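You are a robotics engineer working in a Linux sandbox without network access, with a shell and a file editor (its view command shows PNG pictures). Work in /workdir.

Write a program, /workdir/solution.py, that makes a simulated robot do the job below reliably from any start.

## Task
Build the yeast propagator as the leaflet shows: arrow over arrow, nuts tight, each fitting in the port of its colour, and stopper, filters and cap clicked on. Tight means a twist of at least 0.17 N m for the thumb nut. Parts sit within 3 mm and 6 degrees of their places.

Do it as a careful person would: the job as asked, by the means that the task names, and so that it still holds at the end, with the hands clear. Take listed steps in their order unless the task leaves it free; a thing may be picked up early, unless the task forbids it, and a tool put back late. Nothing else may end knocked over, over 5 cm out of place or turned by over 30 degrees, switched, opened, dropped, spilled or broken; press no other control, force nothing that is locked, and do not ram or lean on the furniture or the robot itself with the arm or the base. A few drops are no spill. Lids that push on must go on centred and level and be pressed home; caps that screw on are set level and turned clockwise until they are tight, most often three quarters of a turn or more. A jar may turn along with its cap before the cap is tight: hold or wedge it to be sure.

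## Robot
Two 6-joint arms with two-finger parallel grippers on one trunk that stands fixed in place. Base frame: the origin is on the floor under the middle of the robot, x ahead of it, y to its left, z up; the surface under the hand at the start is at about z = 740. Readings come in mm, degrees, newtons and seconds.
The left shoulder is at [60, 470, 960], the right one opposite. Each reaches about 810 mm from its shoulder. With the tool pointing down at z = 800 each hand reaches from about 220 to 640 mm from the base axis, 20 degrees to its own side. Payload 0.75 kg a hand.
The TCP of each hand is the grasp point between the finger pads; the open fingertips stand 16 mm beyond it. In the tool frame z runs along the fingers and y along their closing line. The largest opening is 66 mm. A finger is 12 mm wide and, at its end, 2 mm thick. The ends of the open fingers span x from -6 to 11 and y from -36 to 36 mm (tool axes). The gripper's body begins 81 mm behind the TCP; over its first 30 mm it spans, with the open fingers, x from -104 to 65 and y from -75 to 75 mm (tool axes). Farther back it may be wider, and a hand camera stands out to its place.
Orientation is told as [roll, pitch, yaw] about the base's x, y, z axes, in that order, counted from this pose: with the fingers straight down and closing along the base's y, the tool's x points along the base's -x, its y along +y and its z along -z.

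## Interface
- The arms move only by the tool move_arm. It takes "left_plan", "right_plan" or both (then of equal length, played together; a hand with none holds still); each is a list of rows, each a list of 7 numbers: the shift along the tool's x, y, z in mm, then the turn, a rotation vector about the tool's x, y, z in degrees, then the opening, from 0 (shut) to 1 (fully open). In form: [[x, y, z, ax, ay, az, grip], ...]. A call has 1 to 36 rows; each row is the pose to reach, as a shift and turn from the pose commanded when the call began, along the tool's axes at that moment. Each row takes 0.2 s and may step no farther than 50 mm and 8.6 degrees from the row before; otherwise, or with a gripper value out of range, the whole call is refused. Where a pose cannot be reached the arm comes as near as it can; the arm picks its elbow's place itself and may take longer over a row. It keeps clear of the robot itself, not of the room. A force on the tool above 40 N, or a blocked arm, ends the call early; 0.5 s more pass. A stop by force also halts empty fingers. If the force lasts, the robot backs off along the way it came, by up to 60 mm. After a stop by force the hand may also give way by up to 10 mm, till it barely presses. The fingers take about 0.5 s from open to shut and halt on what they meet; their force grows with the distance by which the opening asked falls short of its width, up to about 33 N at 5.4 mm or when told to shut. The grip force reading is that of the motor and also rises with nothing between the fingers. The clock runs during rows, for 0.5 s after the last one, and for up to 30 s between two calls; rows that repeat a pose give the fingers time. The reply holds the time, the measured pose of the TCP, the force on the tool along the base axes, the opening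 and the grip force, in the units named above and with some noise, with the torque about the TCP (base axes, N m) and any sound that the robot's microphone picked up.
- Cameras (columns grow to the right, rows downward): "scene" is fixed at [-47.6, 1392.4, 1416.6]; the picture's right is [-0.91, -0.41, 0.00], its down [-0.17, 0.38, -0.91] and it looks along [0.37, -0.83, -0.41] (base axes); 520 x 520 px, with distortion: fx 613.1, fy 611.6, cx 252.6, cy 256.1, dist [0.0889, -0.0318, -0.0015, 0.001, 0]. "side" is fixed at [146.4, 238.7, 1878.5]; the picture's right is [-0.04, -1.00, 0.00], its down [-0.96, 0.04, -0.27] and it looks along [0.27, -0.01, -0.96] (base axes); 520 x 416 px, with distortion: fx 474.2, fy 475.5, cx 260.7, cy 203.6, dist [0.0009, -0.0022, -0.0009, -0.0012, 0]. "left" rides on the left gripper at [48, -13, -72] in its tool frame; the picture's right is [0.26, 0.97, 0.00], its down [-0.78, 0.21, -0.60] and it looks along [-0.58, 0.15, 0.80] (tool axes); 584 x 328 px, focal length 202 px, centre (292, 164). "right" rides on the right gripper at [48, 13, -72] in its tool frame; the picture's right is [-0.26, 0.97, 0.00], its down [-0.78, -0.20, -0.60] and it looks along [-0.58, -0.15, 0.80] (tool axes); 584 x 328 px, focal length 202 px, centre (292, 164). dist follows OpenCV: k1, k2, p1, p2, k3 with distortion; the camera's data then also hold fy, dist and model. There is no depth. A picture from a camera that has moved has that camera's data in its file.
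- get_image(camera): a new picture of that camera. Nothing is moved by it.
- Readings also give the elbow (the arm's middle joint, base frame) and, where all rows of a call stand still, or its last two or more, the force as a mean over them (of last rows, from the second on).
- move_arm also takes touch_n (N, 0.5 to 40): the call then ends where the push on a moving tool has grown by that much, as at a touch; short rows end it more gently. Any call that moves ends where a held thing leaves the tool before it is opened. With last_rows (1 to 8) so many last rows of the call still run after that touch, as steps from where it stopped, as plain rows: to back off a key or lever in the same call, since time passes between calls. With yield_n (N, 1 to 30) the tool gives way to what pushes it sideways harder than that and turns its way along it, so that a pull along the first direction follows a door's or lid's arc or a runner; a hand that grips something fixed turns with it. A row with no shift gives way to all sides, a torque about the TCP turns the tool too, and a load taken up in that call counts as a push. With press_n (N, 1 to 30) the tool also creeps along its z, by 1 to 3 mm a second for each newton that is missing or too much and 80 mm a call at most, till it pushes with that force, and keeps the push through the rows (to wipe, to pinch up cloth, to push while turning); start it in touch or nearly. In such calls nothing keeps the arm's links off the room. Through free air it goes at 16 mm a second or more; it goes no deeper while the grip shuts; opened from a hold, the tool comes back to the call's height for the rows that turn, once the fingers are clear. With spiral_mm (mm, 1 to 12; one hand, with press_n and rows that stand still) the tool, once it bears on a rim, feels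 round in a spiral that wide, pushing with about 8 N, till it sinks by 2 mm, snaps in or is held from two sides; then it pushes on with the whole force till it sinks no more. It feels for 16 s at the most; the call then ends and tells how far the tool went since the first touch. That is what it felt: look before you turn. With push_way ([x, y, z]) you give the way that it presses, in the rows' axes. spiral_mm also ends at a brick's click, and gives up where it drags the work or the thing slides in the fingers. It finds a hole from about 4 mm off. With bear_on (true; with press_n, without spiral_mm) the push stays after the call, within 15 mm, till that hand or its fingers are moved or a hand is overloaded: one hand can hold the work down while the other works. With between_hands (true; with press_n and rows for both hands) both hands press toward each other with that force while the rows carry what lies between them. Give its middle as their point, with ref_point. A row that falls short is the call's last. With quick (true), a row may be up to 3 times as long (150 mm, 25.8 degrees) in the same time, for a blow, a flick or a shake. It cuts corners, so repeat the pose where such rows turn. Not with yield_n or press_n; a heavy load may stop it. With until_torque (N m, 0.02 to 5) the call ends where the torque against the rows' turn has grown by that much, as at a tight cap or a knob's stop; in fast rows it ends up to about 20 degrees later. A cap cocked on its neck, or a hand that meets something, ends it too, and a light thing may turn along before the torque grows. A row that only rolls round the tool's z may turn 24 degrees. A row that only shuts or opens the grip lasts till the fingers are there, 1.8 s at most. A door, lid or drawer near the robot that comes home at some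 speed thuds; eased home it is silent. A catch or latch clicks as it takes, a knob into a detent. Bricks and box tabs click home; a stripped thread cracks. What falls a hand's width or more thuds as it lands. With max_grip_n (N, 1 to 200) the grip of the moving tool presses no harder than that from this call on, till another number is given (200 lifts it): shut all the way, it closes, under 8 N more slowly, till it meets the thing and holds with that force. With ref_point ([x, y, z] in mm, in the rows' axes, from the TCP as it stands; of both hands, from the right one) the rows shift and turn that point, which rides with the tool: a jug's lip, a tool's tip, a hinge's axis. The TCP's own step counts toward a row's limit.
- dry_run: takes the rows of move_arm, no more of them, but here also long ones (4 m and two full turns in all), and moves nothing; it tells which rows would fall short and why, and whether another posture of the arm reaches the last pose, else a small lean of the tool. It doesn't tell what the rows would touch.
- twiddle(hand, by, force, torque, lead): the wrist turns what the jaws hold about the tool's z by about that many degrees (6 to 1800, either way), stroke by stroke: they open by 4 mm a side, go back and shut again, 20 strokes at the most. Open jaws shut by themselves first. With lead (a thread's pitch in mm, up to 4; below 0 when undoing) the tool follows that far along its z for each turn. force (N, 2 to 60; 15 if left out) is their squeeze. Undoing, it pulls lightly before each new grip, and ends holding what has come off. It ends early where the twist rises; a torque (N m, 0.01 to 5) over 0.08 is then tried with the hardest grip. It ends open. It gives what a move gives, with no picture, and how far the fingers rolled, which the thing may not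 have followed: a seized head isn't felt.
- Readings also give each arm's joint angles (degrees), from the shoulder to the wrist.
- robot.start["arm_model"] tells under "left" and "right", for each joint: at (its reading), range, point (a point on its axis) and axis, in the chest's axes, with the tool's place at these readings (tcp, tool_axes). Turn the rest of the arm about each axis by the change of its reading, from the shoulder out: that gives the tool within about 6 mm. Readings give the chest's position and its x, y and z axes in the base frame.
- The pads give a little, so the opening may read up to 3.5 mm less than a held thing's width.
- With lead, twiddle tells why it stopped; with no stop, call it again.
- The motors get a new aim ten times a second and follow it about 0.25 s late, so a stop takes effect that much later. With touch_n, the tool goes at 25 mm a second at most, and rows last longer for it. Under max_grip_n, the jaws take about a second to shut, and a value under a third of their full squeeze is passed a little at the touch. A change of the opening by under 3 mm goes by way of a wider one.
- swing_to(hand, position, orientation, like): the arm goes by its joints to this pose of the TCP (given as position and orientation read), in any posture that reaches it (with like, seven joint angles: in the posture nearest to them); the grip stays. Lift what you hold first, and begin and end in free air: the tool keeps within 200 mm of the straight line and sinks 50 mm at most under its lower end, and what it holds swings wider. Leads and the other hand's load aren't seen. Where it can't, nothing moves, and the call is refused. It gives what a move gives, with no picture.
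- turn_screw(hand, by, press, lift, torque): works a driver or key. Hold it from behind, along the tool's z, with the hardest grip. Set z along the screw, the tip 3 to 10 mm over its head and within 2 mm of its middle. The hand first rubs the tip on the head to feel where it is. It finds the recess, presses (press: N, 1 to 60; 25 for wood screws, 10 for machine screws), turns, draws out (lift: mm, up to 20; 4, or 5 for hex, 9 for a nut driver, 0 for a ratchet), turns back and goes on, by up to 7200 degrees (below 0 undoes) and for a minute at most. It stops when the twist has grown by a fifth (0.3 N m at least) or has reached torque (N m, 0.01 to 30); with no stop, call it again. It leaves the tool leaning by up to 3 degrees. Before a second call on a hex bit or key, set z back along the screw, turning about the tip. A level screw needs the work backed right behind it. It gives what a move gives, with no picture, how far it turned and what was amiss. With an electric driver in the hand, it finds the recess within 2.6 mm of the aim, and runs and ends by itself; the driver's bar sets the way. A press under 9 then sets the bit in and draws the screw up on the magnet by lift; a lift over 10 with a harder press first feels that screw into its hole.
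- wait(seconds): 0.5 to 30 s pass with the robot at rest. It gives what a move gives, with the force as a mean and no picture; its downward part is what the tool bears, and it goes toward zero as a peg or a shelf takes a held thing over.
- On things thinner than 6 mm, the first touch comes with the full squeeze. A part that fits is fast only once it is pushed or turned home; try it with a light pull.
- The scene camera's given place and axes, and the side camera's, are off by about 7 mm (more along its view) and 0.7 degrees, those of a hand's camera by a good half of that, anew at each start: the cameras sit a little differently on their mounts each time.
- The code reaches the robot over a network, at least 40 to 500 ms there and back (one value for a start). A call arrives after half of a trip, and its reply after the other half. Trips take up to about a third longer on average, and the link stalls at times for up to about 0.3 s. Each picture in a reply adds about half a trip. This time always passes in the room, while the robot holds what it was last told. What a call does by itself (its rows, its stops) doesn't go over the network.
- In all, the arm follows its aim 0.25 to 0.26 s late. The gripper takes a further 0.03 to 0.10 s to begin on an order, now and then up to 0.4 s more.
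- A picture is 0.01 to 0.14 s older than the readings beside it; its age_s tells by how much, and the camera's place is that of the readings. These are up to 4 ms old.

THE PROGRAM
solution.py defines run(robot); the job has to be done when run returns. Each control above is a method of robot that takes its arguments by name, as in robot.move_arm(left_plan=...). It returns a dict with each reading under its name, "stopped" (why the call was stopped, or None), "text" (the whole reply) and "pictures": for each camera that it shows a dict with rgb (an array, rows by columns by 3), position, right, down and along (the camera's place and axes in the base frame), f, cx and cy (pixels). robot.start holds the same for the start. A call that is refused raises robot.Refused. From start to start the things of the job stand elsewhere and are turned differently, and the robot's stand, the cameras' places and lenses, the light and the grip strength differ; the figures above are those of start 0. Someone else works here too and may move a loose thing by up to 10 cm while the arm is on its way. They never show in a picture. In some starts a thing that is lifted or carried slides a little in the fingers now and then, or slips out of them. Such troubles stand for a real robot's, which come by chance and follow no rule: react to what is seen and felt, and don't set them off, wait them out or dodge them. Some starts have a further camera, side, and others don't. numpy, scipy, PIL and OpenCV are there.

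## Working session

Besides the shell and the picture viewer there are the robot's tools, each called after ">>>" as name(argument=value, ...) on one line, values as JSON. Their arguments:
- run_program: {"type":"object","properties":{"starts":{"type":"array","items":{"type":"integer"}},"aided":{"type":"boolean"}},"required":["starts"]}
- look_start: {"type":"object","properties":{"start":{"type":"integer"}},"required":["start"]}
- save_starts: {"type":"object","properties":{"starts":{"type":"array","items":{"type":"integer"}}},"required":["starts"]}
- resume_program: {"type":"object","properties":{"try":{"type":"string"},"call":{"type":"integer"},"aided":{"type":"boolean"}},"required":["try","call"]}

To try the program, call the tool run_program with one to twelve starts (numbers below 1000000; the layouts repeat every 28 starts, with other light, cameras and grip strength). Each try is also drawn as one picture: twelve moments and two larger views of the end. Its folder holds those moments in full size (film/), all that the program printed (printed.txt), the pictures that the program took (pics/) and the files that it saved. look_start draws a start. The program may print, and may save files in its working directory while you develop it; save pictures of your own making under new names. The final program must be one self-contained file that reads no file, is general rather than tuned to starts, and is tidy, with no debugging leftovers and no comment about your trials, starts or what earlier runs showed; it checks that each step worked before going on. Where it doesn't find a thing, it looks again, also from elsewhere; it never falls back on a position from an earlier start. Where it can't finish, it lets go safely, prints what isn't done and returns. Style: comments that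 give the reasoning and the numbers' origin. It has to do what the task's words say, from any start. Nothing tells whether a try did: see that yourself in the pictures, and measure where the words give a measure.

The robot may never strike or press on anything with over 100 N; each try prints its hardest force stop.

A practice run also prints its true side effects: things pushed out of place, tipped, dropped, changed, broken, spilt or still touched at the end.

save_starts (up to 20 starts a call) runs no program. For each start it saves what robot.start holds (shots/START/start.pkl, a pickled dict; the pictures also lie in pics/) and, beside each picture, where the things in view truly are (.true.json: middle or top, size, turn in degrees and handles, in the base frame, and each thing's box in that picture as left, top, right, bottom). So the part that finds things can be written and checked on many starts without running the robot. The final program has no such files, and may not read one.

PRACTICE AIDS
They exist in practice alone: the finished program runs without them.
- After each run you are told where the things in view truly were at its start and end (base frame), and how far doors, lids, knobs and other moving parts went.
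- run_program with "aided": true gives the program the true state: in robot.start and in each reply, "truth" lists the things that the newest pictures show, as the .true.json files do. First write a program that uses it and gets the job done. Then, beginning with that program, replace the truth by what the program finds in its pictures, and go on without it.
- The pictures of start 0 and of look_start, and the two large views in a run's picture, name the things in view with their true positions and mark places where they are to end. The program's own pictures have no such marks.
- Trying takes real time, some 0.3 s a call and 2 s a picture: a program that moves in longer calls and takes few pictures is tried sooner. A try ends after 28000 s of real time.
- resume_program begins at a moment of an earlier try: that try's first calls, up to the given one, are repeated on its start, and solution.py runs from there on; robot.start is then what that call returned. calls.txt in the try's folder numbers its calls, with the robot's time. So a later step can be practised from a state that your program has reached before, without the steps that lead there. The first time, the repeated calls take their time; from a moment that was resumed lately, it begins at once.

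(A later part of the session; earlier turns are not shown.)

```bash
cd /workdir; cat src/f_arm.py src/g_rig.py
```

```text
# ---------------------------------------------------------------------------- moving an arm

def eased(count):
    """Shares of a way, up to 1, whose steps are shorter at both ends."""
    shares = np.linspace(0, 1, count + 1)[1:]
    return shares - 0.3 * np.sin(2 * np.pi * shares) / (2 * np.pi)


class Arm(Limb):
    """Moves the true tool. Every joint stays off its command by its sag and its friction, so the
    commands are worked out joint by joint, and the errors that remain are learnt."""
    STIFFNESS = np.array([43, 265, 227, 78, 37, 10.4]) * RAD    # N m a degree
    RUN_UP = np.array([0.8, 0.9, 0.9, 2, 2, 2])                 # a few times each joint's friction

    def __init__(self, rig, side):
        super().__init__(rig.world, side, rig.robot.start)
        self.rig = rig
        self.command = self.reading(rig.robot.start)
        self.opening = OPEN
        self.learnt = self.unloaded = np.zeros((2, 6))
        self.held = self.hold = None    # the part in the fingers, and how they hold it
        self.firm = 0.0                 # the opening at which they have met it
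        self.passing = False            # whether they hold it only to pass it on

    @property
    def pose(self):
        return self.tool.pose

    def azimuth(self, point):
        return bearing(point - self.shoulder)

    def solve(self, T, roll=0.0):
        """The readings at which the true tool has the pose T, and the reach that is left over."""
        q, spare = backward(inverse(self.base.pose) @ T @ inverse(self.tool.local), roll)
        return q - self.chain.offsets, spare

    def place(self, q):
        """The true tool's pose at readings q."""
        return self.base.pose @ forward(q + self.chain.offsets)[0] @ self.tool.local

    def nearby(self, T):
        """The readings for a pose in the wrist's present posture."""
        return self.solve(T, self.chain.q[3])[0]

    def reaches(self, T, spare=8):
        q, left = self.solve(T)
        return left > spare and (q > LOWEST).all() and (q < HIGHEST).all()

    def lag(self, q, way):
        """Reading less command, for joints that last rose (way 1), fell (-1) or shall rest (0)."""
        T, _, points = forward(q)
        out = polar(1 / 300, q[0])
        elbow = 0.62 * (points[3] - points[2]) @ out + 0.3 * (T[:3, 3] - points[3]) @ out
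        shoulder = points[2] @ out + elbow      # both in proportion to gravity's torque
        rising = self.learnt[0] + (-0.17, 0.03 + 0.15 * shoulder, 0.15 * elbow, -0.22, -0.17, -0.1)
        falling = self.learnt[1] + (0.17, 0.45 + 1.15 * shoulder, 1.5 * elbow, 0.22, 0.17, 0.15)
        return (rising + falling) / 2 + way * (rising - falling) / 2

    def strain(self, q, wrench, point):
        """By how much the commands must lead for a force (N) and torque (N m) at a point."""
        _, axes, points = forward(q + self.chain.offsets)
        levers = (point - carry(self.base.pose, points)) / 1000
        return (axes * (np.cross(levers, wrench[:3]) + wrench[3:])).sum(1) / self.STIFFNESS

    def call(self, name, **arguments):
        reply = self.rig.call(name, **arguments)
        if reply['stopped'] or 'out of reach' in reply['text']:
            self.command = self.reading(reply)      # the robot has dropped the rest of the call
            raise Trouble(f"the {self.side} arm was stopped: {reply['stopped'] or 'out of reach'}")
        return reply

    def learn(self, q, runs, rate):
        """Learns the lag of the joints that have just run some way, from how they miss q."""
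        miss = self.chain.q - q
        miss *= rate / max(1, abs(miss).max())
        self.learnt = (self.learnt + miss * np.array([runs > 0.6, runs < -0.6])).clip(-2, 2)

    def hop(self, q, rate=0.0):
        """Goes by the joints to the readings q, which ends twice as precisely as rows do. A joint
        with less than its friction to go would jump too far, so it is left resting."""
        runs = q - self.chain.q
        command = q - self.lag(q, np.sign(runs) * (abs(runs) > 0.25))
        former, self.command = self.command, shifted(forward(command)[0], self.shoulder)
        angles = Rotation.from_matrix((self.command @ DOWN)[:3, :3]).as_euler('xyz', degrees=True)
        try:
            self.call('swing_to', hand=self.side, position=self.command[:3, 3].tolist(),
                      orientation=angles.tolist(), like=(np.insert(q, 2, 0) * self.signs).tolist())
        except self.rig.robot.Refused:      # it is, close to the other hand
            self.command = former
            self.follow([self.place(q - runs * (1 - s)) for s in eased(5)])
        else:
            self.learn(q, runs, rate)

    def play(self, commands, **options):
        """Sends commands (joint angles) as rows, within the limits of a row and of a call."""
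        poses, former, pace = [], self.command, 3 if options.get('quick') else 1
        for q in commands:
            goal = shifted(forward(q)[0], self.shoulder)
            step = inverse(former) @ goal
            count = int(max(norm(step[:3, 3]) / 48, norm(turn_of(step)) / 8.2) / pace) + 1
            poses += [former @ pose(step[:3, 3] * k / count, turn_of(step) * k / count) for k in range(1, count + 1)]
            former = goal
        while poses:
            rows, back = [], inverse(self.command)
            while poses and len(rows) < 36 and norm(turn_of(back @ poses[0])) < 170:
                self.command = poses.pop(0)
                step = back @ self.command
                rows.append([*step[:3, 3].tolist(), *turn_of(step).tolist(), float(min(self.opening / OPEN, 1))])
            reply = self.call('move_arm', **{self.side + '_plan': rows}, **options)
        return reply

    def readings(self, path):
        """The readings along a path that begins near the tool."""
        q = self.chain.q
        return [q := self.solve(T, q[3] + self.chain.offsets[3])[0] for T in path]

    def follow(self, path, learn=True, rest=1, **options):
        """Takes the tool through the poses of a path, a row each."""
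        commands, former, last_way, runs = [], self.chain.q, None, np.zeros(6)
        for q in self.readings(path):
            way = np.sign(q - former) * (abs(q - former) > 0.03)
            if last_way is None:    # first takes up the friction, so that all joints set off together
                commands.append(former - self.lag(former, way))
            elif not way.any():
                way = last_way
            commands.append(q - self.lag(q, way))
            runs = np.where(runs * way < 0, 0, runs) + q - former
            former, last_way = q, way
        reply = self.play(commands + commands[-1:] * rest, **options)
        if norm((self.pose - path[-1])[:3, 3]) > 30:
            raise Trouble(f'the {self.side} arm fell short of its goal')
        self.learn(q, runs, 0.25 * learn)
        log('follow', self.side, path[-1][:3, 3], 'off', (self.pose - path[-1])[:3, 3], 'way', np.sign(runs).astype(int), 'miss', self.chain.q - q, 'F', reply[self.side + '_wrist_force'])  # DEBUG
        return reply

    def fly(self, path):
        """Follows a path in free air. Rows can get stuck where the wrist is straight, so there it hops."""
        readings = self.readings(path)
        bends = np.array([q[4] for q in [self.chain.q] + readings])
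        straight = (bends[:-1] * bends[1:] < 0) | (np.minimum(abs(bends[:-1]), abs(bends[1:])) < 5)
        for hops, stretch in itertools.groupby(range(len(path)), straight.__getitem__):
            if hops:
                for k in stretch:
                    self.hop(readings[k])
            else:
                self.follow([path[k] for k in stretch], rest=2)

    def line(self, start, goal, step=45.0):
        """Poses from start to goal, about step apart and closer at the ends. They turn with the
        waist, so that the arm reaches all of them if it reaches both ends."""
        waists = [self.azimuth(T[:3, 3]) for T in (start, goal)]
        a, b = (spin(Z, -w) @ shifted(T, -self.shoulder) for w, T in zip(waists, (start, goal)))
        turn = turn_of(inverse(a) @ b)
        length = max(norm(goal[:3, 3] - start[:3, 3]), 6 * norm(turn_of(inverse(start) @ goal)))
        shares = eased(int(1.3 * length / step) + 1)
        return [shifted(spin(Z, waists[0] + s * (waists[1] - waists[0]))
                        @ placed(a @ pose(turn=s * turn), a[:3, 3] + s * (b - a)[:3, 3]), self.shoulder) for s in shares]

    def arc(self, start, goal, step=45.0):
        """Like line, but with all joints turning evenly, which is safe where the wrist is straight."""
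        a = self.nearby(start)
        b = self.solve(goal, 0.3 * a[3])[0]     # the wrist flips only if that unwinds the forearm a good deal
        count = int(1.3 * max(norm(goal[:3, 3] - start[:3, 3]), 4 * abs(b - a).max()) / step) + 1
        return [self.place(a + s * (b - a)) for s in eased(count)]

    def move(self, goal, step=45.0, **options):
        return self.follow(self.line(self.pose, goal, step), **options)

    @property
    def foot(self):
        """The point that leads on the way down, in the tool's axes."""
        return self.held.local[:3, 3] if self.held else 10 * Z

    def come_down(self, goal):
        """Reaches a pose from about 15 mm above it. Every joint gets a run-up, so that all of them
        slide to the end with a known lag; their ways are chosen to keep the foot in line."""
        q = self.nearby(goal)
        _, axes, points = forward(q + self.chain.offsets)
        shifts = np.cross(axes, carry(goal, self.foot) - carry(self.base.pose, points)) * RAD
        # A degree of turn counts like a millimetre sideways, and the height matters less.
        effect, wanted = np.hstack([shifts * (1, 1, 0.4), axes]).T, np.array([0, 0, -15 * 0.4, 0, 0, 0])
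        options = []
        for way in np.array(list(itertools.product((1, -1), repeat=6))):
            more, miss = nnls(effect * way, wanted - effect @ (way * self.RUN_UP))
            options.append((miss, way * (self.RUN_UP + more)))
        runs = min(options, key=lambda option: option[0])[1]
        self.hop(q - runs, 0.3)
        self.hop(q, 0.65)
        log('down', self.side, 'off', (self.pose - goal)[:3, 3], turn_of(self.pose @ inverse(goal)), 'F', self.rig.reply[self.side + '_wrist_force'], 'run', runs, (runs @ shifts).round(1), (runs @ axes).round(1))  # DEBUG

    def settle(self, goal, across, along):
        """Comes down to a pose until the foot is there within so many mm."""
        for leeway in (1, 1, 1.3, 1.6, 2, 2.5):
            self.come_down(goal)
            off = carry(self.pose, self.foot) - carry(goal, self.foot)
            if norm(off[:2]) < across * leeway and abs(off[2]) < along * leeway:
                return
        raise Trouble(f'the {self.side} hand does not get to its place')

    def press(self, force, point):
        """Pushes down at a point from where the tool is, with a force (N) that grows row by row."""
        q = self.chain.q
        lead = self.strain(q, np.array([0, 0, -force, 0, 0, 0]), point)
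        shares = np.linspace(0, 1, int(force / 3) + 2).tolist() + [1]
        reply = self.play([q - self.lag(q, np.sign(lead)) + share * lead for share in shares])
        log('press', force, 'dq', self.chain.q - q, 'F', reply[self.side + '_wrist_force'], 'at', self.pose[:3, 3])  # DEBUG
        return reply

    def grip(self, opening, rest=3, **options):
        """Sets the opening (mm) while the joints rest in the middle of their friction."""
        self.opening, self.learnt = opening, self.unloaded      # the load is about to change
        q = self.chain.q
        return self.play([q - self.lag(q, 0)] * rest, **options)

    def snap(self):
        return self.view(self.rig.robot.get_image(camera=self.side)['pictures'][self.side])


# ---------------------------------------------------------------------------- the table

# The rack's slots: part, shape, colour of its head, height of that colour, length under the head.
RACKED = (('acidity probe', PROBE, 'red', 123, 95), ('oxygen probe', PROBE, 'blue', 123, 95),
          ('temperature probe', PROBE, 'green', 123, 95), ('air pipe', PIPE, 'white', 119, 98),
          ('sample pipe', PIPE, 'yellow', 119, 98), ('condenser', CONDENSER, 'purple', 155, 22))
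# In the order in which they are looked for: the large and plain ones first.
LOOSE = (('head plate', PLATE), ('stand', STAND), ('gasket', GASKET), ('rack', RACK), ('baffle cage', CAGE),
         ('vessel', VESSEL), ('nut 1', NUT), ('nut 2', NUT), ('nut 3', NUT), ('exhaust filter', EXHAUST_FILTER),
         ('cap', CAP), ('stopper', STOPPER), ('air filter', AIR_FILTER), ('impeller 1', IMPELLER), ('impeller 2', IMPELLER))
# Poses for the first look round: x, y, z, heading, tilt. They turn every joint, to show its offset.
SURVEY = dict(
    left=((330, 330, 1060, 0, 0), (330, 300, 1100, -30, -15), (290, 600, 1050, 10, 0), (440, 520, 1020, 0, 0),
          (400, 420, 1010, 70, 0), (420, 330, 1020, -80, 0), (420, 280, 1020, 25, 20), (440, 180, 1030, 0, 10),
          (400, 60, 1010, -50, 15), (300, 100, 1010, -20, 0)),
    right=((300, -300, 1030, 10, 0), (430, -250, 1010, 0, 10), (520, -150, 1010, 15, 20), (420, -80, 1010, -10, 15),
           (380, -180, 1000, 100, 0), (330, 0, 1000, 70, 15), (380, -100, 1000, -40, 0), (290, -120, 1040, 20, 0),
           (320, -200, 1100, 45, -15)))
PARKED = dict(left=hand((290, 520, 1080), 10), right=hand((290, -330, 1080), 30))


class Rig:
    """Both arms and the parts on the table: finding them, and moving among them."""

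    def __init__(self, robot):
        self.robot, self.world = robot, World()
        self.left, self.right = Arm(self, 'left'), Arm(self, 'right')
        self.both = self.left, self.right
        self.reply, self.clicks = robot.start, 0
        self.parts = {}
        for name, shape in LOOSE:
            self.parts[name] = Thing(self.world, name, shape, None, np.eye(4), spread())
        for slot, (name, shape, _, _, length) in enumerate(RACKED):
            self.parts[name] = Thing(self.world, name, shape, self.parts['rack'],
                                     pose((slot * SLOT_PITCH, 0, RACK_TOP - length)), spread(0.3, 0, 0.3, 0))
        self.stand = self.parts['stand']
        self.slots = {thing: [(thing.parent, thing.local)] for thing in self.riders(self.parts['rack'])}

    def call(self, name, **arguments):
        self.reply = getattr(self.robot, name)(**arguments)
        self.clicks += any(sound in self.reply['text'] for sound in ('click', 'snap'))
        self.note()
        return self.reply

    def note(self):
        for arm in self.world.arms:
            arm.note(self.reply)

    def look(self, arms, *wary):
        """Takes pictures and learns from them. Gives the share of the first wary thing's edges
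        that match."""
        views = [arm.snap() for arm in arms]
        keep(self, (views, wary))  # DEBUG
        shares = study(views, wary)
        log('look', ''.join(a.side[0] for a in arms), ' '.join(f'{t.name}:{s:.2f}' for t, s in shares.items() if t in wary or s < .4))  # DEBUG
        if self.stand in wary and len(arms) == 2 and shares.get(self.stand, 1) < ABSENT:
            self.lose(self.stand)
            raise Trouble('the stand is not where it was')
        return shares.get(wary[0], 0.0)

    def riders(self, thing):
        """All parts that sit on a thing."""
        return [r for t in self.parts.values() if t.parent is thing for r in [t] + self.riders(t)]

    def locate(self, plan, thing, near=None):
        if thing.shape is RACK:
            heads = [(slot, colour, height) for slot, (name, _, colour, height, _) in enumerate(RACKED)
                     if colour != 'white' and self.parts[name].parent is thing]      # the rack is pale too
            looks = [ring(colour, height, 0, 6, 1 / len(heads), at=(slot * SLOT_PITCH, 0)) for slot, colour, height in heads]
            looks += [ring('grey', RACK_TOP, 0, 10, 0.02, at=((slot + 0.5) * SLOT_PITCH, 0)) for slot in range(5)]
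            postures = [(looks, np.eye(4))]
        elif thing.shape in FALLEN:
            postures = [fallen(thing.shape, colour) for name, _, colour, _, _ in RACKED if name == thing.name]
        else:
            postures = [(LOOKS[thing.shape], np.eye(4))]
        return plan.locate(thing, postures, self.riders(thing), near)

    def survey(self):
        """Looks all over the table, calibrates the arms and finds the parts."""
        views = []
        for arm in (self.right, self.left):
            arm.hop(arm.solve(PARKED[arm.side])[0])
        for arm in (self.left, self.right):
            for x, y, z, heading, tilt in SURVEY[arm.side]:
                arm.move(hand((x, y, z), heading, tilt), rest=2)
                views.append(arm.snap())
            arm.move(PARKED[arm.side])
        keep(self, views)  # DEBUG
        self.calibrate(views)

    def calibrate(self, views):
        for arm in self.world.arms:
            own = [view for view in views if view.arm is arm]
            balance(arm, own)
            find_fingers(arm, own)
        agree(self.world, views)
        rough = self.world.cov.copy()
        plan = Plan(views)
        for name, _ in LOOSE:
            self.locate(plan, self.parts[name])
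        # Now that all edges are paired, everything is learnt once more from all of them together.
        self.world.cov = rough
        for thing in self.world.things:
            thing.doubt(thing.play / 4)
        for view in views:
            view.recall()
            study([view])
        self.note()

    def lose(self, thing):
        """Strikes a thing off the known ones. Its pose remains as the place to search round."""
        gone = [thing] + self.riders(thing)
        self.world.things = [t for t in self.world.things if t not in gone]
        thing.attach(None, spread())

    def scan(self, arm, poses):
        """Takes pictures from the poses, or from as far above them as it takes to keep clear."""
        views, points = [], self.obstacles(arm)
        self.park(self.other(arm))
        arm.opening = arm.opening if arm.held else OPEN
        for T in poses:
            options = (self.raised(arm, T, height) for height in np.arange(T[2, 3], 1250, 30))
            free = (T for T in options if arm.reaches(T) and self.clearance(arm, T, OPEN, points, arm.held) > 35)
            for T in itertools.islice(free, 1):
                self.travel(arm, T)
                views.append(arm.snap())
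                study(views[-1:])
        return views

    def search(self, thing, seats=()):
        """Looks for a lost thing round its last place, if it had one, and then all over the table.
        seats are the places on other things, as parent and pose, that it may have dropped into."""
        last, views = thing.pose[:3, 3], []
        if last.any():
            arm = self.left if last[1] > 120 else self.right
            headings = arm.azimuth(last) + np.array([-60, 0, 60])
            views = self.scan(arm, [hand(last * (1, 1, 0) - polar(50, h, -1000), h) for h in headings])
            keep(self, views)  # DEBUG
        plan = Plan(views)
        seats = [(parent, seat) for parent, seat in seats if norm((parent.pose @ seat)[:2, 3] - last[:2]) < 25]
        found = views and (any(plan.confirm(thing, *seat) for seat in seats) or self.locate(plan, thing, last))
        self.note()
        if not found:
            for arm in self.both:
                views += self.scan(arm, [hand(p[:3], *p[3:]) for p in SURVEY[arm.side]])
            keep(self, views)  # DEBUG
            found = self.locate(Plan(views), thing)
            self.note()
        if not found:
            raise Trouble(f'the {thing.name} is nowhere to be seen')

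    # ------------------------------------------------------------------------ keeping clear

    def other(self, arm):
        return self.left if arm is self.right else self.right

    @staticmethod
    def hull(arm):
        """Points on an arm's gripper."""
        solids = arm.gripper(arm.pose, arm.width) + [(LENS, arm.pose)]
        return np.vstack([carry(T, shape.skin) for shape, T in solids])

    def surroundings(self, *skip):
        """Points on all known things but the given ones."""
        return np.vstack([carry(t.pose, t.shape.skin) for t in self.world.things if t not in skip])

    def obstacles(self, arm, skip=()):
        """Points on everything that the arm's gripper and load must not touch."""
        return np.vstack([self.surroundings(arm.held, *skip), self.hull(self.other(arm))])

    @staticmethod
    def clearance(arm, T, width, points, load=None):
        """The least gap between the gripper at pose T, with a load, and the points or the table."""
        solids = arm.gripper(T, width) + [(LENS, T)] + ([(load.shape, T @ load.local)] if load else [])
        least = min(50.0, *(carry(P, shape.skin)[:, 2].min() - TABLE for shape, P in solids if shape not in FINGERS.values()))
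        for shape, P in solids:
            near = points[norm(points - carry(P, shape.middle), axis=1) < shape.size + least]
            least = min(least, shape.gaps(carry(inverse(P), near)).min(initial=least))
        return least

    def travel(self, arm, goal):
        """Goes to a pose, rising on the way as far as it takes to clear everything."""
        other = self.other(arm)
        if not other.held and self.clearance(arm, goal, OPEN, self.hull(other)) < 30:
            self.park(other)
        start, points = arm.pose, self.obstacles(arm)
        gap = functools.partial(self.clearance, arm, width=max(arm.width, arm.opening), points=points, load=arm.held)
        needed = min(20, gap(start) - 2, gap(goal) - 2)
        best = None
        for height in [0, *np.arange(min(start[2, 3], goal[2, 3]) + 30, 1200, 30)]:
            up, over = (self.raised(arm, T, height) if T[2, 3] < height else T for T in (start, goal))
            if not all(arm.reaches(T) for T in (up, over) if T[2, 3] == height):
                break
            least = min(map(gap, arm.line(start, up, 25) + arm.arc(up, over, 25) + arm.line(over, goal, 25)))
            if best is None or least > best[0]:
                best = least, up, over
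            if least >= needed:
                break
        least, up, over = best
        log('travel', arm.side, height, round(needed), round(least))  # DEBUG
        if least < min(needed, 3) - 3:
            raise Trouble(f'the {arm.side} arm finds no free way')
        arm.fly(arm.line(start, up) + arm.arc(up, over) + [over] + arm.line(over, goal))
        if arm.held is None and least > 8:
            arm.unloaded = (arm.unloaded + arm.learnt) / 2

    def park(self, arm):
        if norm((arm.pose - PARKED[arm.side])[:3, 3]) > 30:
            self.travel(arm, PARKED[arm.side])

    @staticmethod
    def raised(arm, T, height):
        """The pose at another height, drawn in towards the shoulder until the arm reaches it."""
        T = placed(T, (*T[:2, 3], height))
        for _ in range(40):
            if arm.reaches(T):
                break
            T = shifted(T, polar(-5, arm.azimuth(T[:3, 3])))
        return T
```

```bash
cd /workdir; cat src/h_hands.py
```

```text
# ---------------------------------------------------------------------------- handling parts

class Hold:
    """A way to hold an upright part: at a height on its axis, or on its rim at a radius, with the
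    fingertips reaching depth beyond that point. width is the part's thickness there."""

    def __init__(self, height, depth, width, tilts, radius=0.0, rolling=False):
        self.height, self.depth, self.width, self.tilts, self.radius = height, depth, width, tilts, radius
        self.opening = width + 12
        # On the pads' middle line, or for rolling on the axis of the last joint.
        self.point = np.array([0 if rolling else 3.5 - 0.07 * depth, 0, 16 - depth])

    def tool(self, heading, tilt, side=1):
        """The tool's pose in the part's axes."""
        return hand(self.height * Z, heading, tilt) @ pose(side * self.radius * Y - self.point)


STEEP = (0, 10, 18, 25, 32)
FLAT = (40, 48)     # reach under the head plate, but are too flat to press a part home
HOLDS = {
    VESSEL: Hold(102, 18, 7, (0, 10), radius=65.5), CAGE: Hold(66, 16, 8, (0, 8, 15)),
    IMPELLER: Hold(23, 6.5, 18, (0, 8, 15)), GASKET: Hold(9, 6, 12, (0, 10), radius=63),
    PLATE: Hold(20, 10, 28, STEEP), NUT: Hold(17, 8, 25, STEEP), STOPPER: Hold(20, 6, 17.2, STEEP),
    EXHAUST_FILTER: Hold(21, 8, 38, STEEP), AIR_FILTER: Hold(21, 8, 30, STEEP), CAP: Hold(13, 7, 16.4, STEEP),
    PROBE: Hold(115, 11, 17.8, STEEP[1:]), PIPE: Hold(113, 8, 17.8, STEEP[1:]), CONDENSER: Hold(62, 12, 26.4, STEEP[1:])}
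# The grips by which a fitting gets from the rack to the left hand, by turns right and left. A head
# is too short for two good grips, so the hands first pass a slender fitting to and fro by its shaft.
CHAINS = {
    PROBE: (Hold(106, 6, 17.8, (75, 71, 65)), Hold(32, 7, 12, (62,)), Hold(70, 7, 12, (75,)), Hold(115, 11, 17.8, (28,))),
    PIPE: (Hold(107.5, 5, 17.8, (73, 70, 65)), Hold(30, 7, 6, (62,)), Hold(66, 7, 6, (75,)), Hold(113, 8, 17.8, (28,))),
    CONDENSER: (Hold(34, 10, 26.4, (72, 65)), Hold(62, 12, 26.4, (28,)))}

# Where the left hand gets at a fitting better, it takes it like this, and the last two grips follow.
LEFT_FIRST = {PROBE: CHAINS[PROBE][0], PIPE: CHAINS[PIPE][0], CONDENSER: Hold(64, 10, 26.4, (72, 65))}


class Hands(Rig):
    """Picks parts up and puts them down, guided by the cameras."""

    def cost(self, arm, T, lift, width, points):
        """How awkward it is to come down to a tool pose from lift above it."""
        top = shifted(T, lift * Z)
        if not (arm.reaches(T) and arm.reaches(top)):
            return np.inf
        gap = min(self.clearance(arm, shifted(T, h * Z), width, points) for h in (0, 25))
        (q, spare), (q_top, _) = arm.solve(T), arm.solve(top)
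        # A straight elbow or wrist makes the arm imprecise.
        return (abs(wrap(heading_of(T) - arm.azimuth(T[:3, 3]))) / 40 + max(0, 9 - gap) ** 2 / 6
                + max(0, 45 - spare) ** 2 / 140 + max(0, 20 - min(abs(q[4]), abs(q_top[4]))) / 3)

    def choose(self, arm, thing, hold, lift, seat=None, drop=0, more_tilts=()):
        """The best tool pose in the part's axes for lifting it, and for bringing it down to a seat."""
        points = self.obstacles(arm, skip=[thing])
        headings = np.arange(-180, 180, 10) if lean(thing.pose) < 30 else [0]     # from above, if it lies
        period = PERIODS.get(thing.shape, 10)
        options = []
        for tilt, side in itertools.product(hold.tilts + more_tilts, (1, -1) if hold.radius else (1,)):
            tools = [hold.tool(heading, tilt, side) for heading in headings]
            costs = np.array([self.cost(arm, thing.pose @ T, lift, hold.opening, points) for T in tools])
            if seat is not None and np.isfinite(costs).any():
                there = np.array([self.cost(arm, seat @ T, drop, hold.width + 8, points) for T in tools])
                costs += np.min([np.roll(there, k // 10) for k in range(0, 360, period)], 0)
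            penalty = abs(tilt - hold.tilts[0]) / 10
            options.append((costs.min() + penalty, tools[costs.argmin()]))
            if min(o[0] for o in options) < penalty + 1:
                break
        log('choose', arm.side, thing.name, [o[0] for o in options])  # DEBUG
        return min(options, key=lambda o: o[0])

    def close(self, arm, thing, hold):
        """Shuts the fingers, and hangs the part on the tool if they have met it."""
        arm.grip(0, rest=4)
        log('closed', arm.side, thing.name, arm.width, self.reply[arm.side + '_grasp_force'], 'at', carry(inverse(arm.pose) @ thing.pose, hold.height * Z) - hold.point)  # DEBUG
        if not hold.width - 4.5 < arm.width < hold.width + 1.5:
            raise Trouble(f'the fingers closed to {arm.width} mm on the {thing.name}')
        # The pads turn the part's axis square to their closing line and centre it between them.
        local = inverse(arm.pose) @ thing.pose
        point = carry(local, hold.height * Z)
        local = pose(turn=np.cross(Y, local[:3, 2]) * np.arcsin(local[1, 2]) / RAD) @ shifted(local, -point)
        point[1] = np.sign(point[1]) * hold.radius
        pads = arm.pose @ pose(hold.point)
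        if thing.shape is VESSEL:   # it swings until its wall, 4 mm inside the flange, meets a fingertip
            local, point = spin(X, 10 * np.sign(point[1])) @ shifted(local, point - hold.point), hold.point
        thing.attach(arm.tool, spread(), arm.pose @ shifted(local, point))
        rim = hold.radius > 0
        thing.doubt(thing.about(pads, (2 if rim else 0.3, 1, 1 if rim else 0.3, 0.7, 0.5 if rim else 0.15, 0.7)))
        roll = np.diag(spread(yaw=5 * (thing.shape in PERIODS)))    # a round hub can roll between the pads
        thing.doubt(roll / 3)
        thing.play = np.hstack([thing.about(pads, (6 if rim else 0.5, 5, 2 if rim else 0.5, 3, 0.5, 4)), roll])
        arm.held, arm.hold, arm.firm = thing, hold, arm.width

    def take(self, arm, thing, hold, tool, lift):
        """Grips a part at a tool pose in its axes, and lifts it."""
        arm.opening = hold.opening
        for back in (45, 0):
            above = shifted(thing.pose @ tool @ pose(-back * Z), 25 * Z)
            self.travel(arm, above if arm.reaches(above) else self.raised(arm, above, above[2, 3]))
            if self.look([arm], thing) < ABSENT:
                self.lose(thing.parent if thing.parent is self.parts['rack'] else thing)
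                raise Trouble(f'the {thing.name} is not where it was')
        arm.settle(thing.pose @ tool, 1.2, 1.2)
        self.close(arm, thing, hold)
        arm.move(shifted(arm.pose, lift * Z), 15)
        self.look([arm], thing)

    def meeting_place(self, giver):
        """The giver's pose at a low place where both hands have room for all grips of a chain."""
        def merit(place):
            gaps = [30, thing.shape.gaps(carry(inverse(place), points)).min()]
            for (arm, hold, tool), back in itertools.product(grips, (0, 50)):
                T = place @ tool @ pose(-back * Z)
                gaps.append(self.clearance(arm, T, hold.opening, points) if arm.reaches(T, 30) else -99)
            return min(gaps) - norm(place[:3, 3] - best) / 20

        thing, headings = giver.held, {self.right: 90, self.left: -90}
        chain, points, grip = CHAINS[thing.shape], self.surroundings(thing), inverse(thing.local)
        grip = spin(Z, headings[giver] - heading_of(grip)) @ grip
        grips = [(giver, giver.hold, grip)] + [(arm, hold, hold.tool(headings[arm], hold.tilts[0]))
                                               for arm, hold in zip(itertools.cycle(headings), chain)]
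        best = np.array([340, 0, TABLE + 156 - chain[-2].height])
        places = [pose(best + by) for by in itertools.product((0, -40), (0, -40, -80), (0, 40, 80, 120))]
        return max(places, key=merit) @ grip

    def hand_over(self, giver):
        """Passes a fitting on to the next grip of its chain. The hands face each other, since their
        bodies would meet in any other pose."""
        thing, taker, chain = giver.held, self.other(giver), CHAINS[giver.held.shape]
        hold, goal = chain[-2 if giver is self.left else chain.index(giver.hold) + 1], self.meeting_place(giver)
        log('meet', goal[:3, 3])  # DEBUG
        if norm((giver.pose - goal)[:3, 3]) > 15 or norm(turn_of(inverse(goal) @ giver.pose)) > 5:
            self.travel(giver, goal)
            giver.grip(0)       # rests the joints, which would otherwise creep on for some millimetres
            self.look([giver], thing)
        tool = hold.tool(heading_of(inverse(thing.local)) + 180, hold.tilts[0])
        for _ in range(6):      # keeps off the other fingers, should the part have slid in them
            if self.clearance(taker, thing.pose @ tool, hold.width, self.hull(giver)) < 3:
                tool = shifted(tool, 2 * Z)
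        taker.opening, taker.passing = hold.opening, hold is not chain[-1]
        self.travel(taker, thing.pose @ tool @ pose(-32 * Z))
        self.look(self.both, thing)
        for _ in range(3):
            taker.settle(thing.pose @ tool, 1.6, 2.5)
            self.look(self.both, thing)
            if norm((taker.pose - thing.pose @ tool)[:3, 3]) < 3:
                break
        self.close(taker, thing, hold)
        giver.held = None
        giver.grip(giver.hold.opening + 6)
        giver.move(giver.pose @ pose(-50 * Z), 20)
        self.look(self.both, thing)

    def watch(self, height):
        """Points the right camera at the stand from the side, to see a height above the table."""
        arm, centre = self.right, self.stand.pose[:3, 3]
        azimuth = arm.azimuth(centre)
        for away in range(160, 330, 10):
            T = hand(centre - polar(away, azimuth) + (height + 45) * Z, azimuth + 10, 50)
            if arm.reaches(T) and self.clearance(arm, T, OPEN, self.obstacles(arm)) > 40:
                break
        log('watch', away)  # DEBUG
        arm.opening = OPEN
        self.travel(arm, T)

    def turned_seat(self, arm, parent, seats, drop):
        """Of the poses in which the held part looks the same on one of the seats, the handiest."""
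        thing, points = arm.held, self.obstacles(arm)
        seats = [seat @ spin(Z, yaw) for seat in seats for yaw in range(0, 360, PERIODS.get(thing.shape, 10))]
        costs = [self.cost(arm, parent.pose @ seat @ inverse(thing.local), drop, arm.width + 8, points) for seat in seats]
        log('seat', thing.name, min(costs))  # DEBUG
        if min(costs) == np.inf:
            raise Trouble(f'the {arm.side} hand cannot bring the {thing.name} to its place')
        return seats[np.argmin(costs)]

    @staticmethod
    def over(arm, parent, seat, height):
        """The tool's pose that holds its part at a height over a seat."""
        return parent.pose @ shifted(seat, height * Z) @ inverse(arm.held.local)

    @staticmethod
    def offset(thing, parent, seat):
        """A part's pose relative to its seat."""
        return inverse(parent.pose @ seat) @ thing.pose

    def report(self, thing, parent, seat):  # DEBUG
        T = self.offset(thing, parent, seat); e = thing.effect(thing.pose[:3, 3]) - parent.effect(thing.pose[:3, 3])  # DEBUG
        log('OFFSET', thing.name, T[:3, 3], turn_of(T), 'sd', np.sqrt(np.diag(e @ self.world.cov @ e.T)), 'w', self.left.width)  # DEBUG

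    def let_go(self, arm, parent, back):
        thing = arm.held
        arm.grip(HOLDS[thing.shape].width + 9, rest=2)
        thing.attach(parent, spread(1, 1, 1, 1))
        arm.held = None
        arm.move(shifted(arm.pose, back * Z), 15)

    def recover(self):
        """After a trouble: notes what has slipped, and lifts the hands straight up out of the way."""
        self.call('wait', seconds=0.5)
        for arm in self.both:
            if arm.held and arm.width < arm.firm - 3:
                self.lose(arm.held)
                arm.held = None
            if not arm.held and not arm.opening:
                arm.grip(min(arm.width + 12, OPEN))
            self.rise(arm)

    def rise(self, arm):
        """Lifts a hand straight up until it is well clear, but not into the other hand."""
        start, points, other, path = arm.pose, self.obstacles(arm), self.hull(self.other(arm)), []
        gap = functools.partial(self.clearance, arm, width=arm.width, load=arm.held)
        for height in range(10, 140, 15):
            T = self.raised(arm, start, start[2, 3] + height)
            if gap(T, points=other) < min(15, gap(start, points=other) - 1):
                break
            path.append(T)
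            if T[2, 3] > TABLE + 150 and gap(T, points=points) > 20:
                break
        if path:
            arm.fly(path)

    def persist(self, action, *arguments):
        """Does an action, and after a trouble goes on from the state that it has left."""
        for troubles in itertools.count():
            try:
                if troubles:
                    self.recover()
                return action(*arguments)
            except (Trouble, self.robot.Refused) as trouble:
                log('TROUBLE', repr(trouble))  # DEBUG
                if troubles == 5:
                    raise
                print(f'{trouble}; trying again')

    def free_spot(self, thing):
        """A place on the table, clear of other things, that both hands reach."""
        points = self.surroundings(thing)
        spots = np.mgrid[290:400:15, -30:170:15, TABLE:TABLE + 1].reshape(3, -1).T
        gaps = np.array([norm(points[:, :2] - spot[:2], axis=1).min() for spot in spots])
        far = np.max([norm(spots - self.left.shoulder, axis=1), norm(spots - self.right.shoulder, axis=1) - 60], 0)
        return pose(spots[(gaps.clip(0, 65) - far / 5).argmax()])

    def set_down(self, arm):
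        """Stands the held part on the table where both hands reach it. A slender one is laid flat."""
        thing, table = arm.held, Frame(World(), None, np.eye(4), spread())
        seats = [self.free_spot(thing)]
        if thing.shape in (PROBE, PIPE):
            flat = lying(thing.shape, FALLEN[thing.shape][0])
            seats = [seats[0] @ spin(Z, yaw) @ flat for yaw in range(0, 360, 30)]
        seat = self.turned_seat(arm, table, seats, 45)
        self.travel(arm, self.over(arm, table, seat, 25))
        self.look([arm], thing)
        arm.come_down(self.over(arm, table, seat, 6))
        arm.move(self.over(arm, table, seat, -1.5), 3, learn=False)
        self.let_go(arm, None, 45)
        thing.attach(None, spread(0, 1, 1, 0), placed(seat, (*thing.pose[:2, 3], seat[2, 3])))
        thing.play = spread(0, 3, 4, 0)
        self.look([arm], thing)

    def lower(self, arm):
        """The last resort: lowers the held part until it rests on whatever is below, and lets go."""
        height = carry(arm.held.pose, arm.held.shape.skin)[:, 2].min() - TABLE
        with contextlib.suppress(Trouble):      # the stop at the touch
            arm.move(shifted(arm.pose, -height * Z), 10, learn=False, touch_n=12)
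        self.let_go(arm, None, 45)
```

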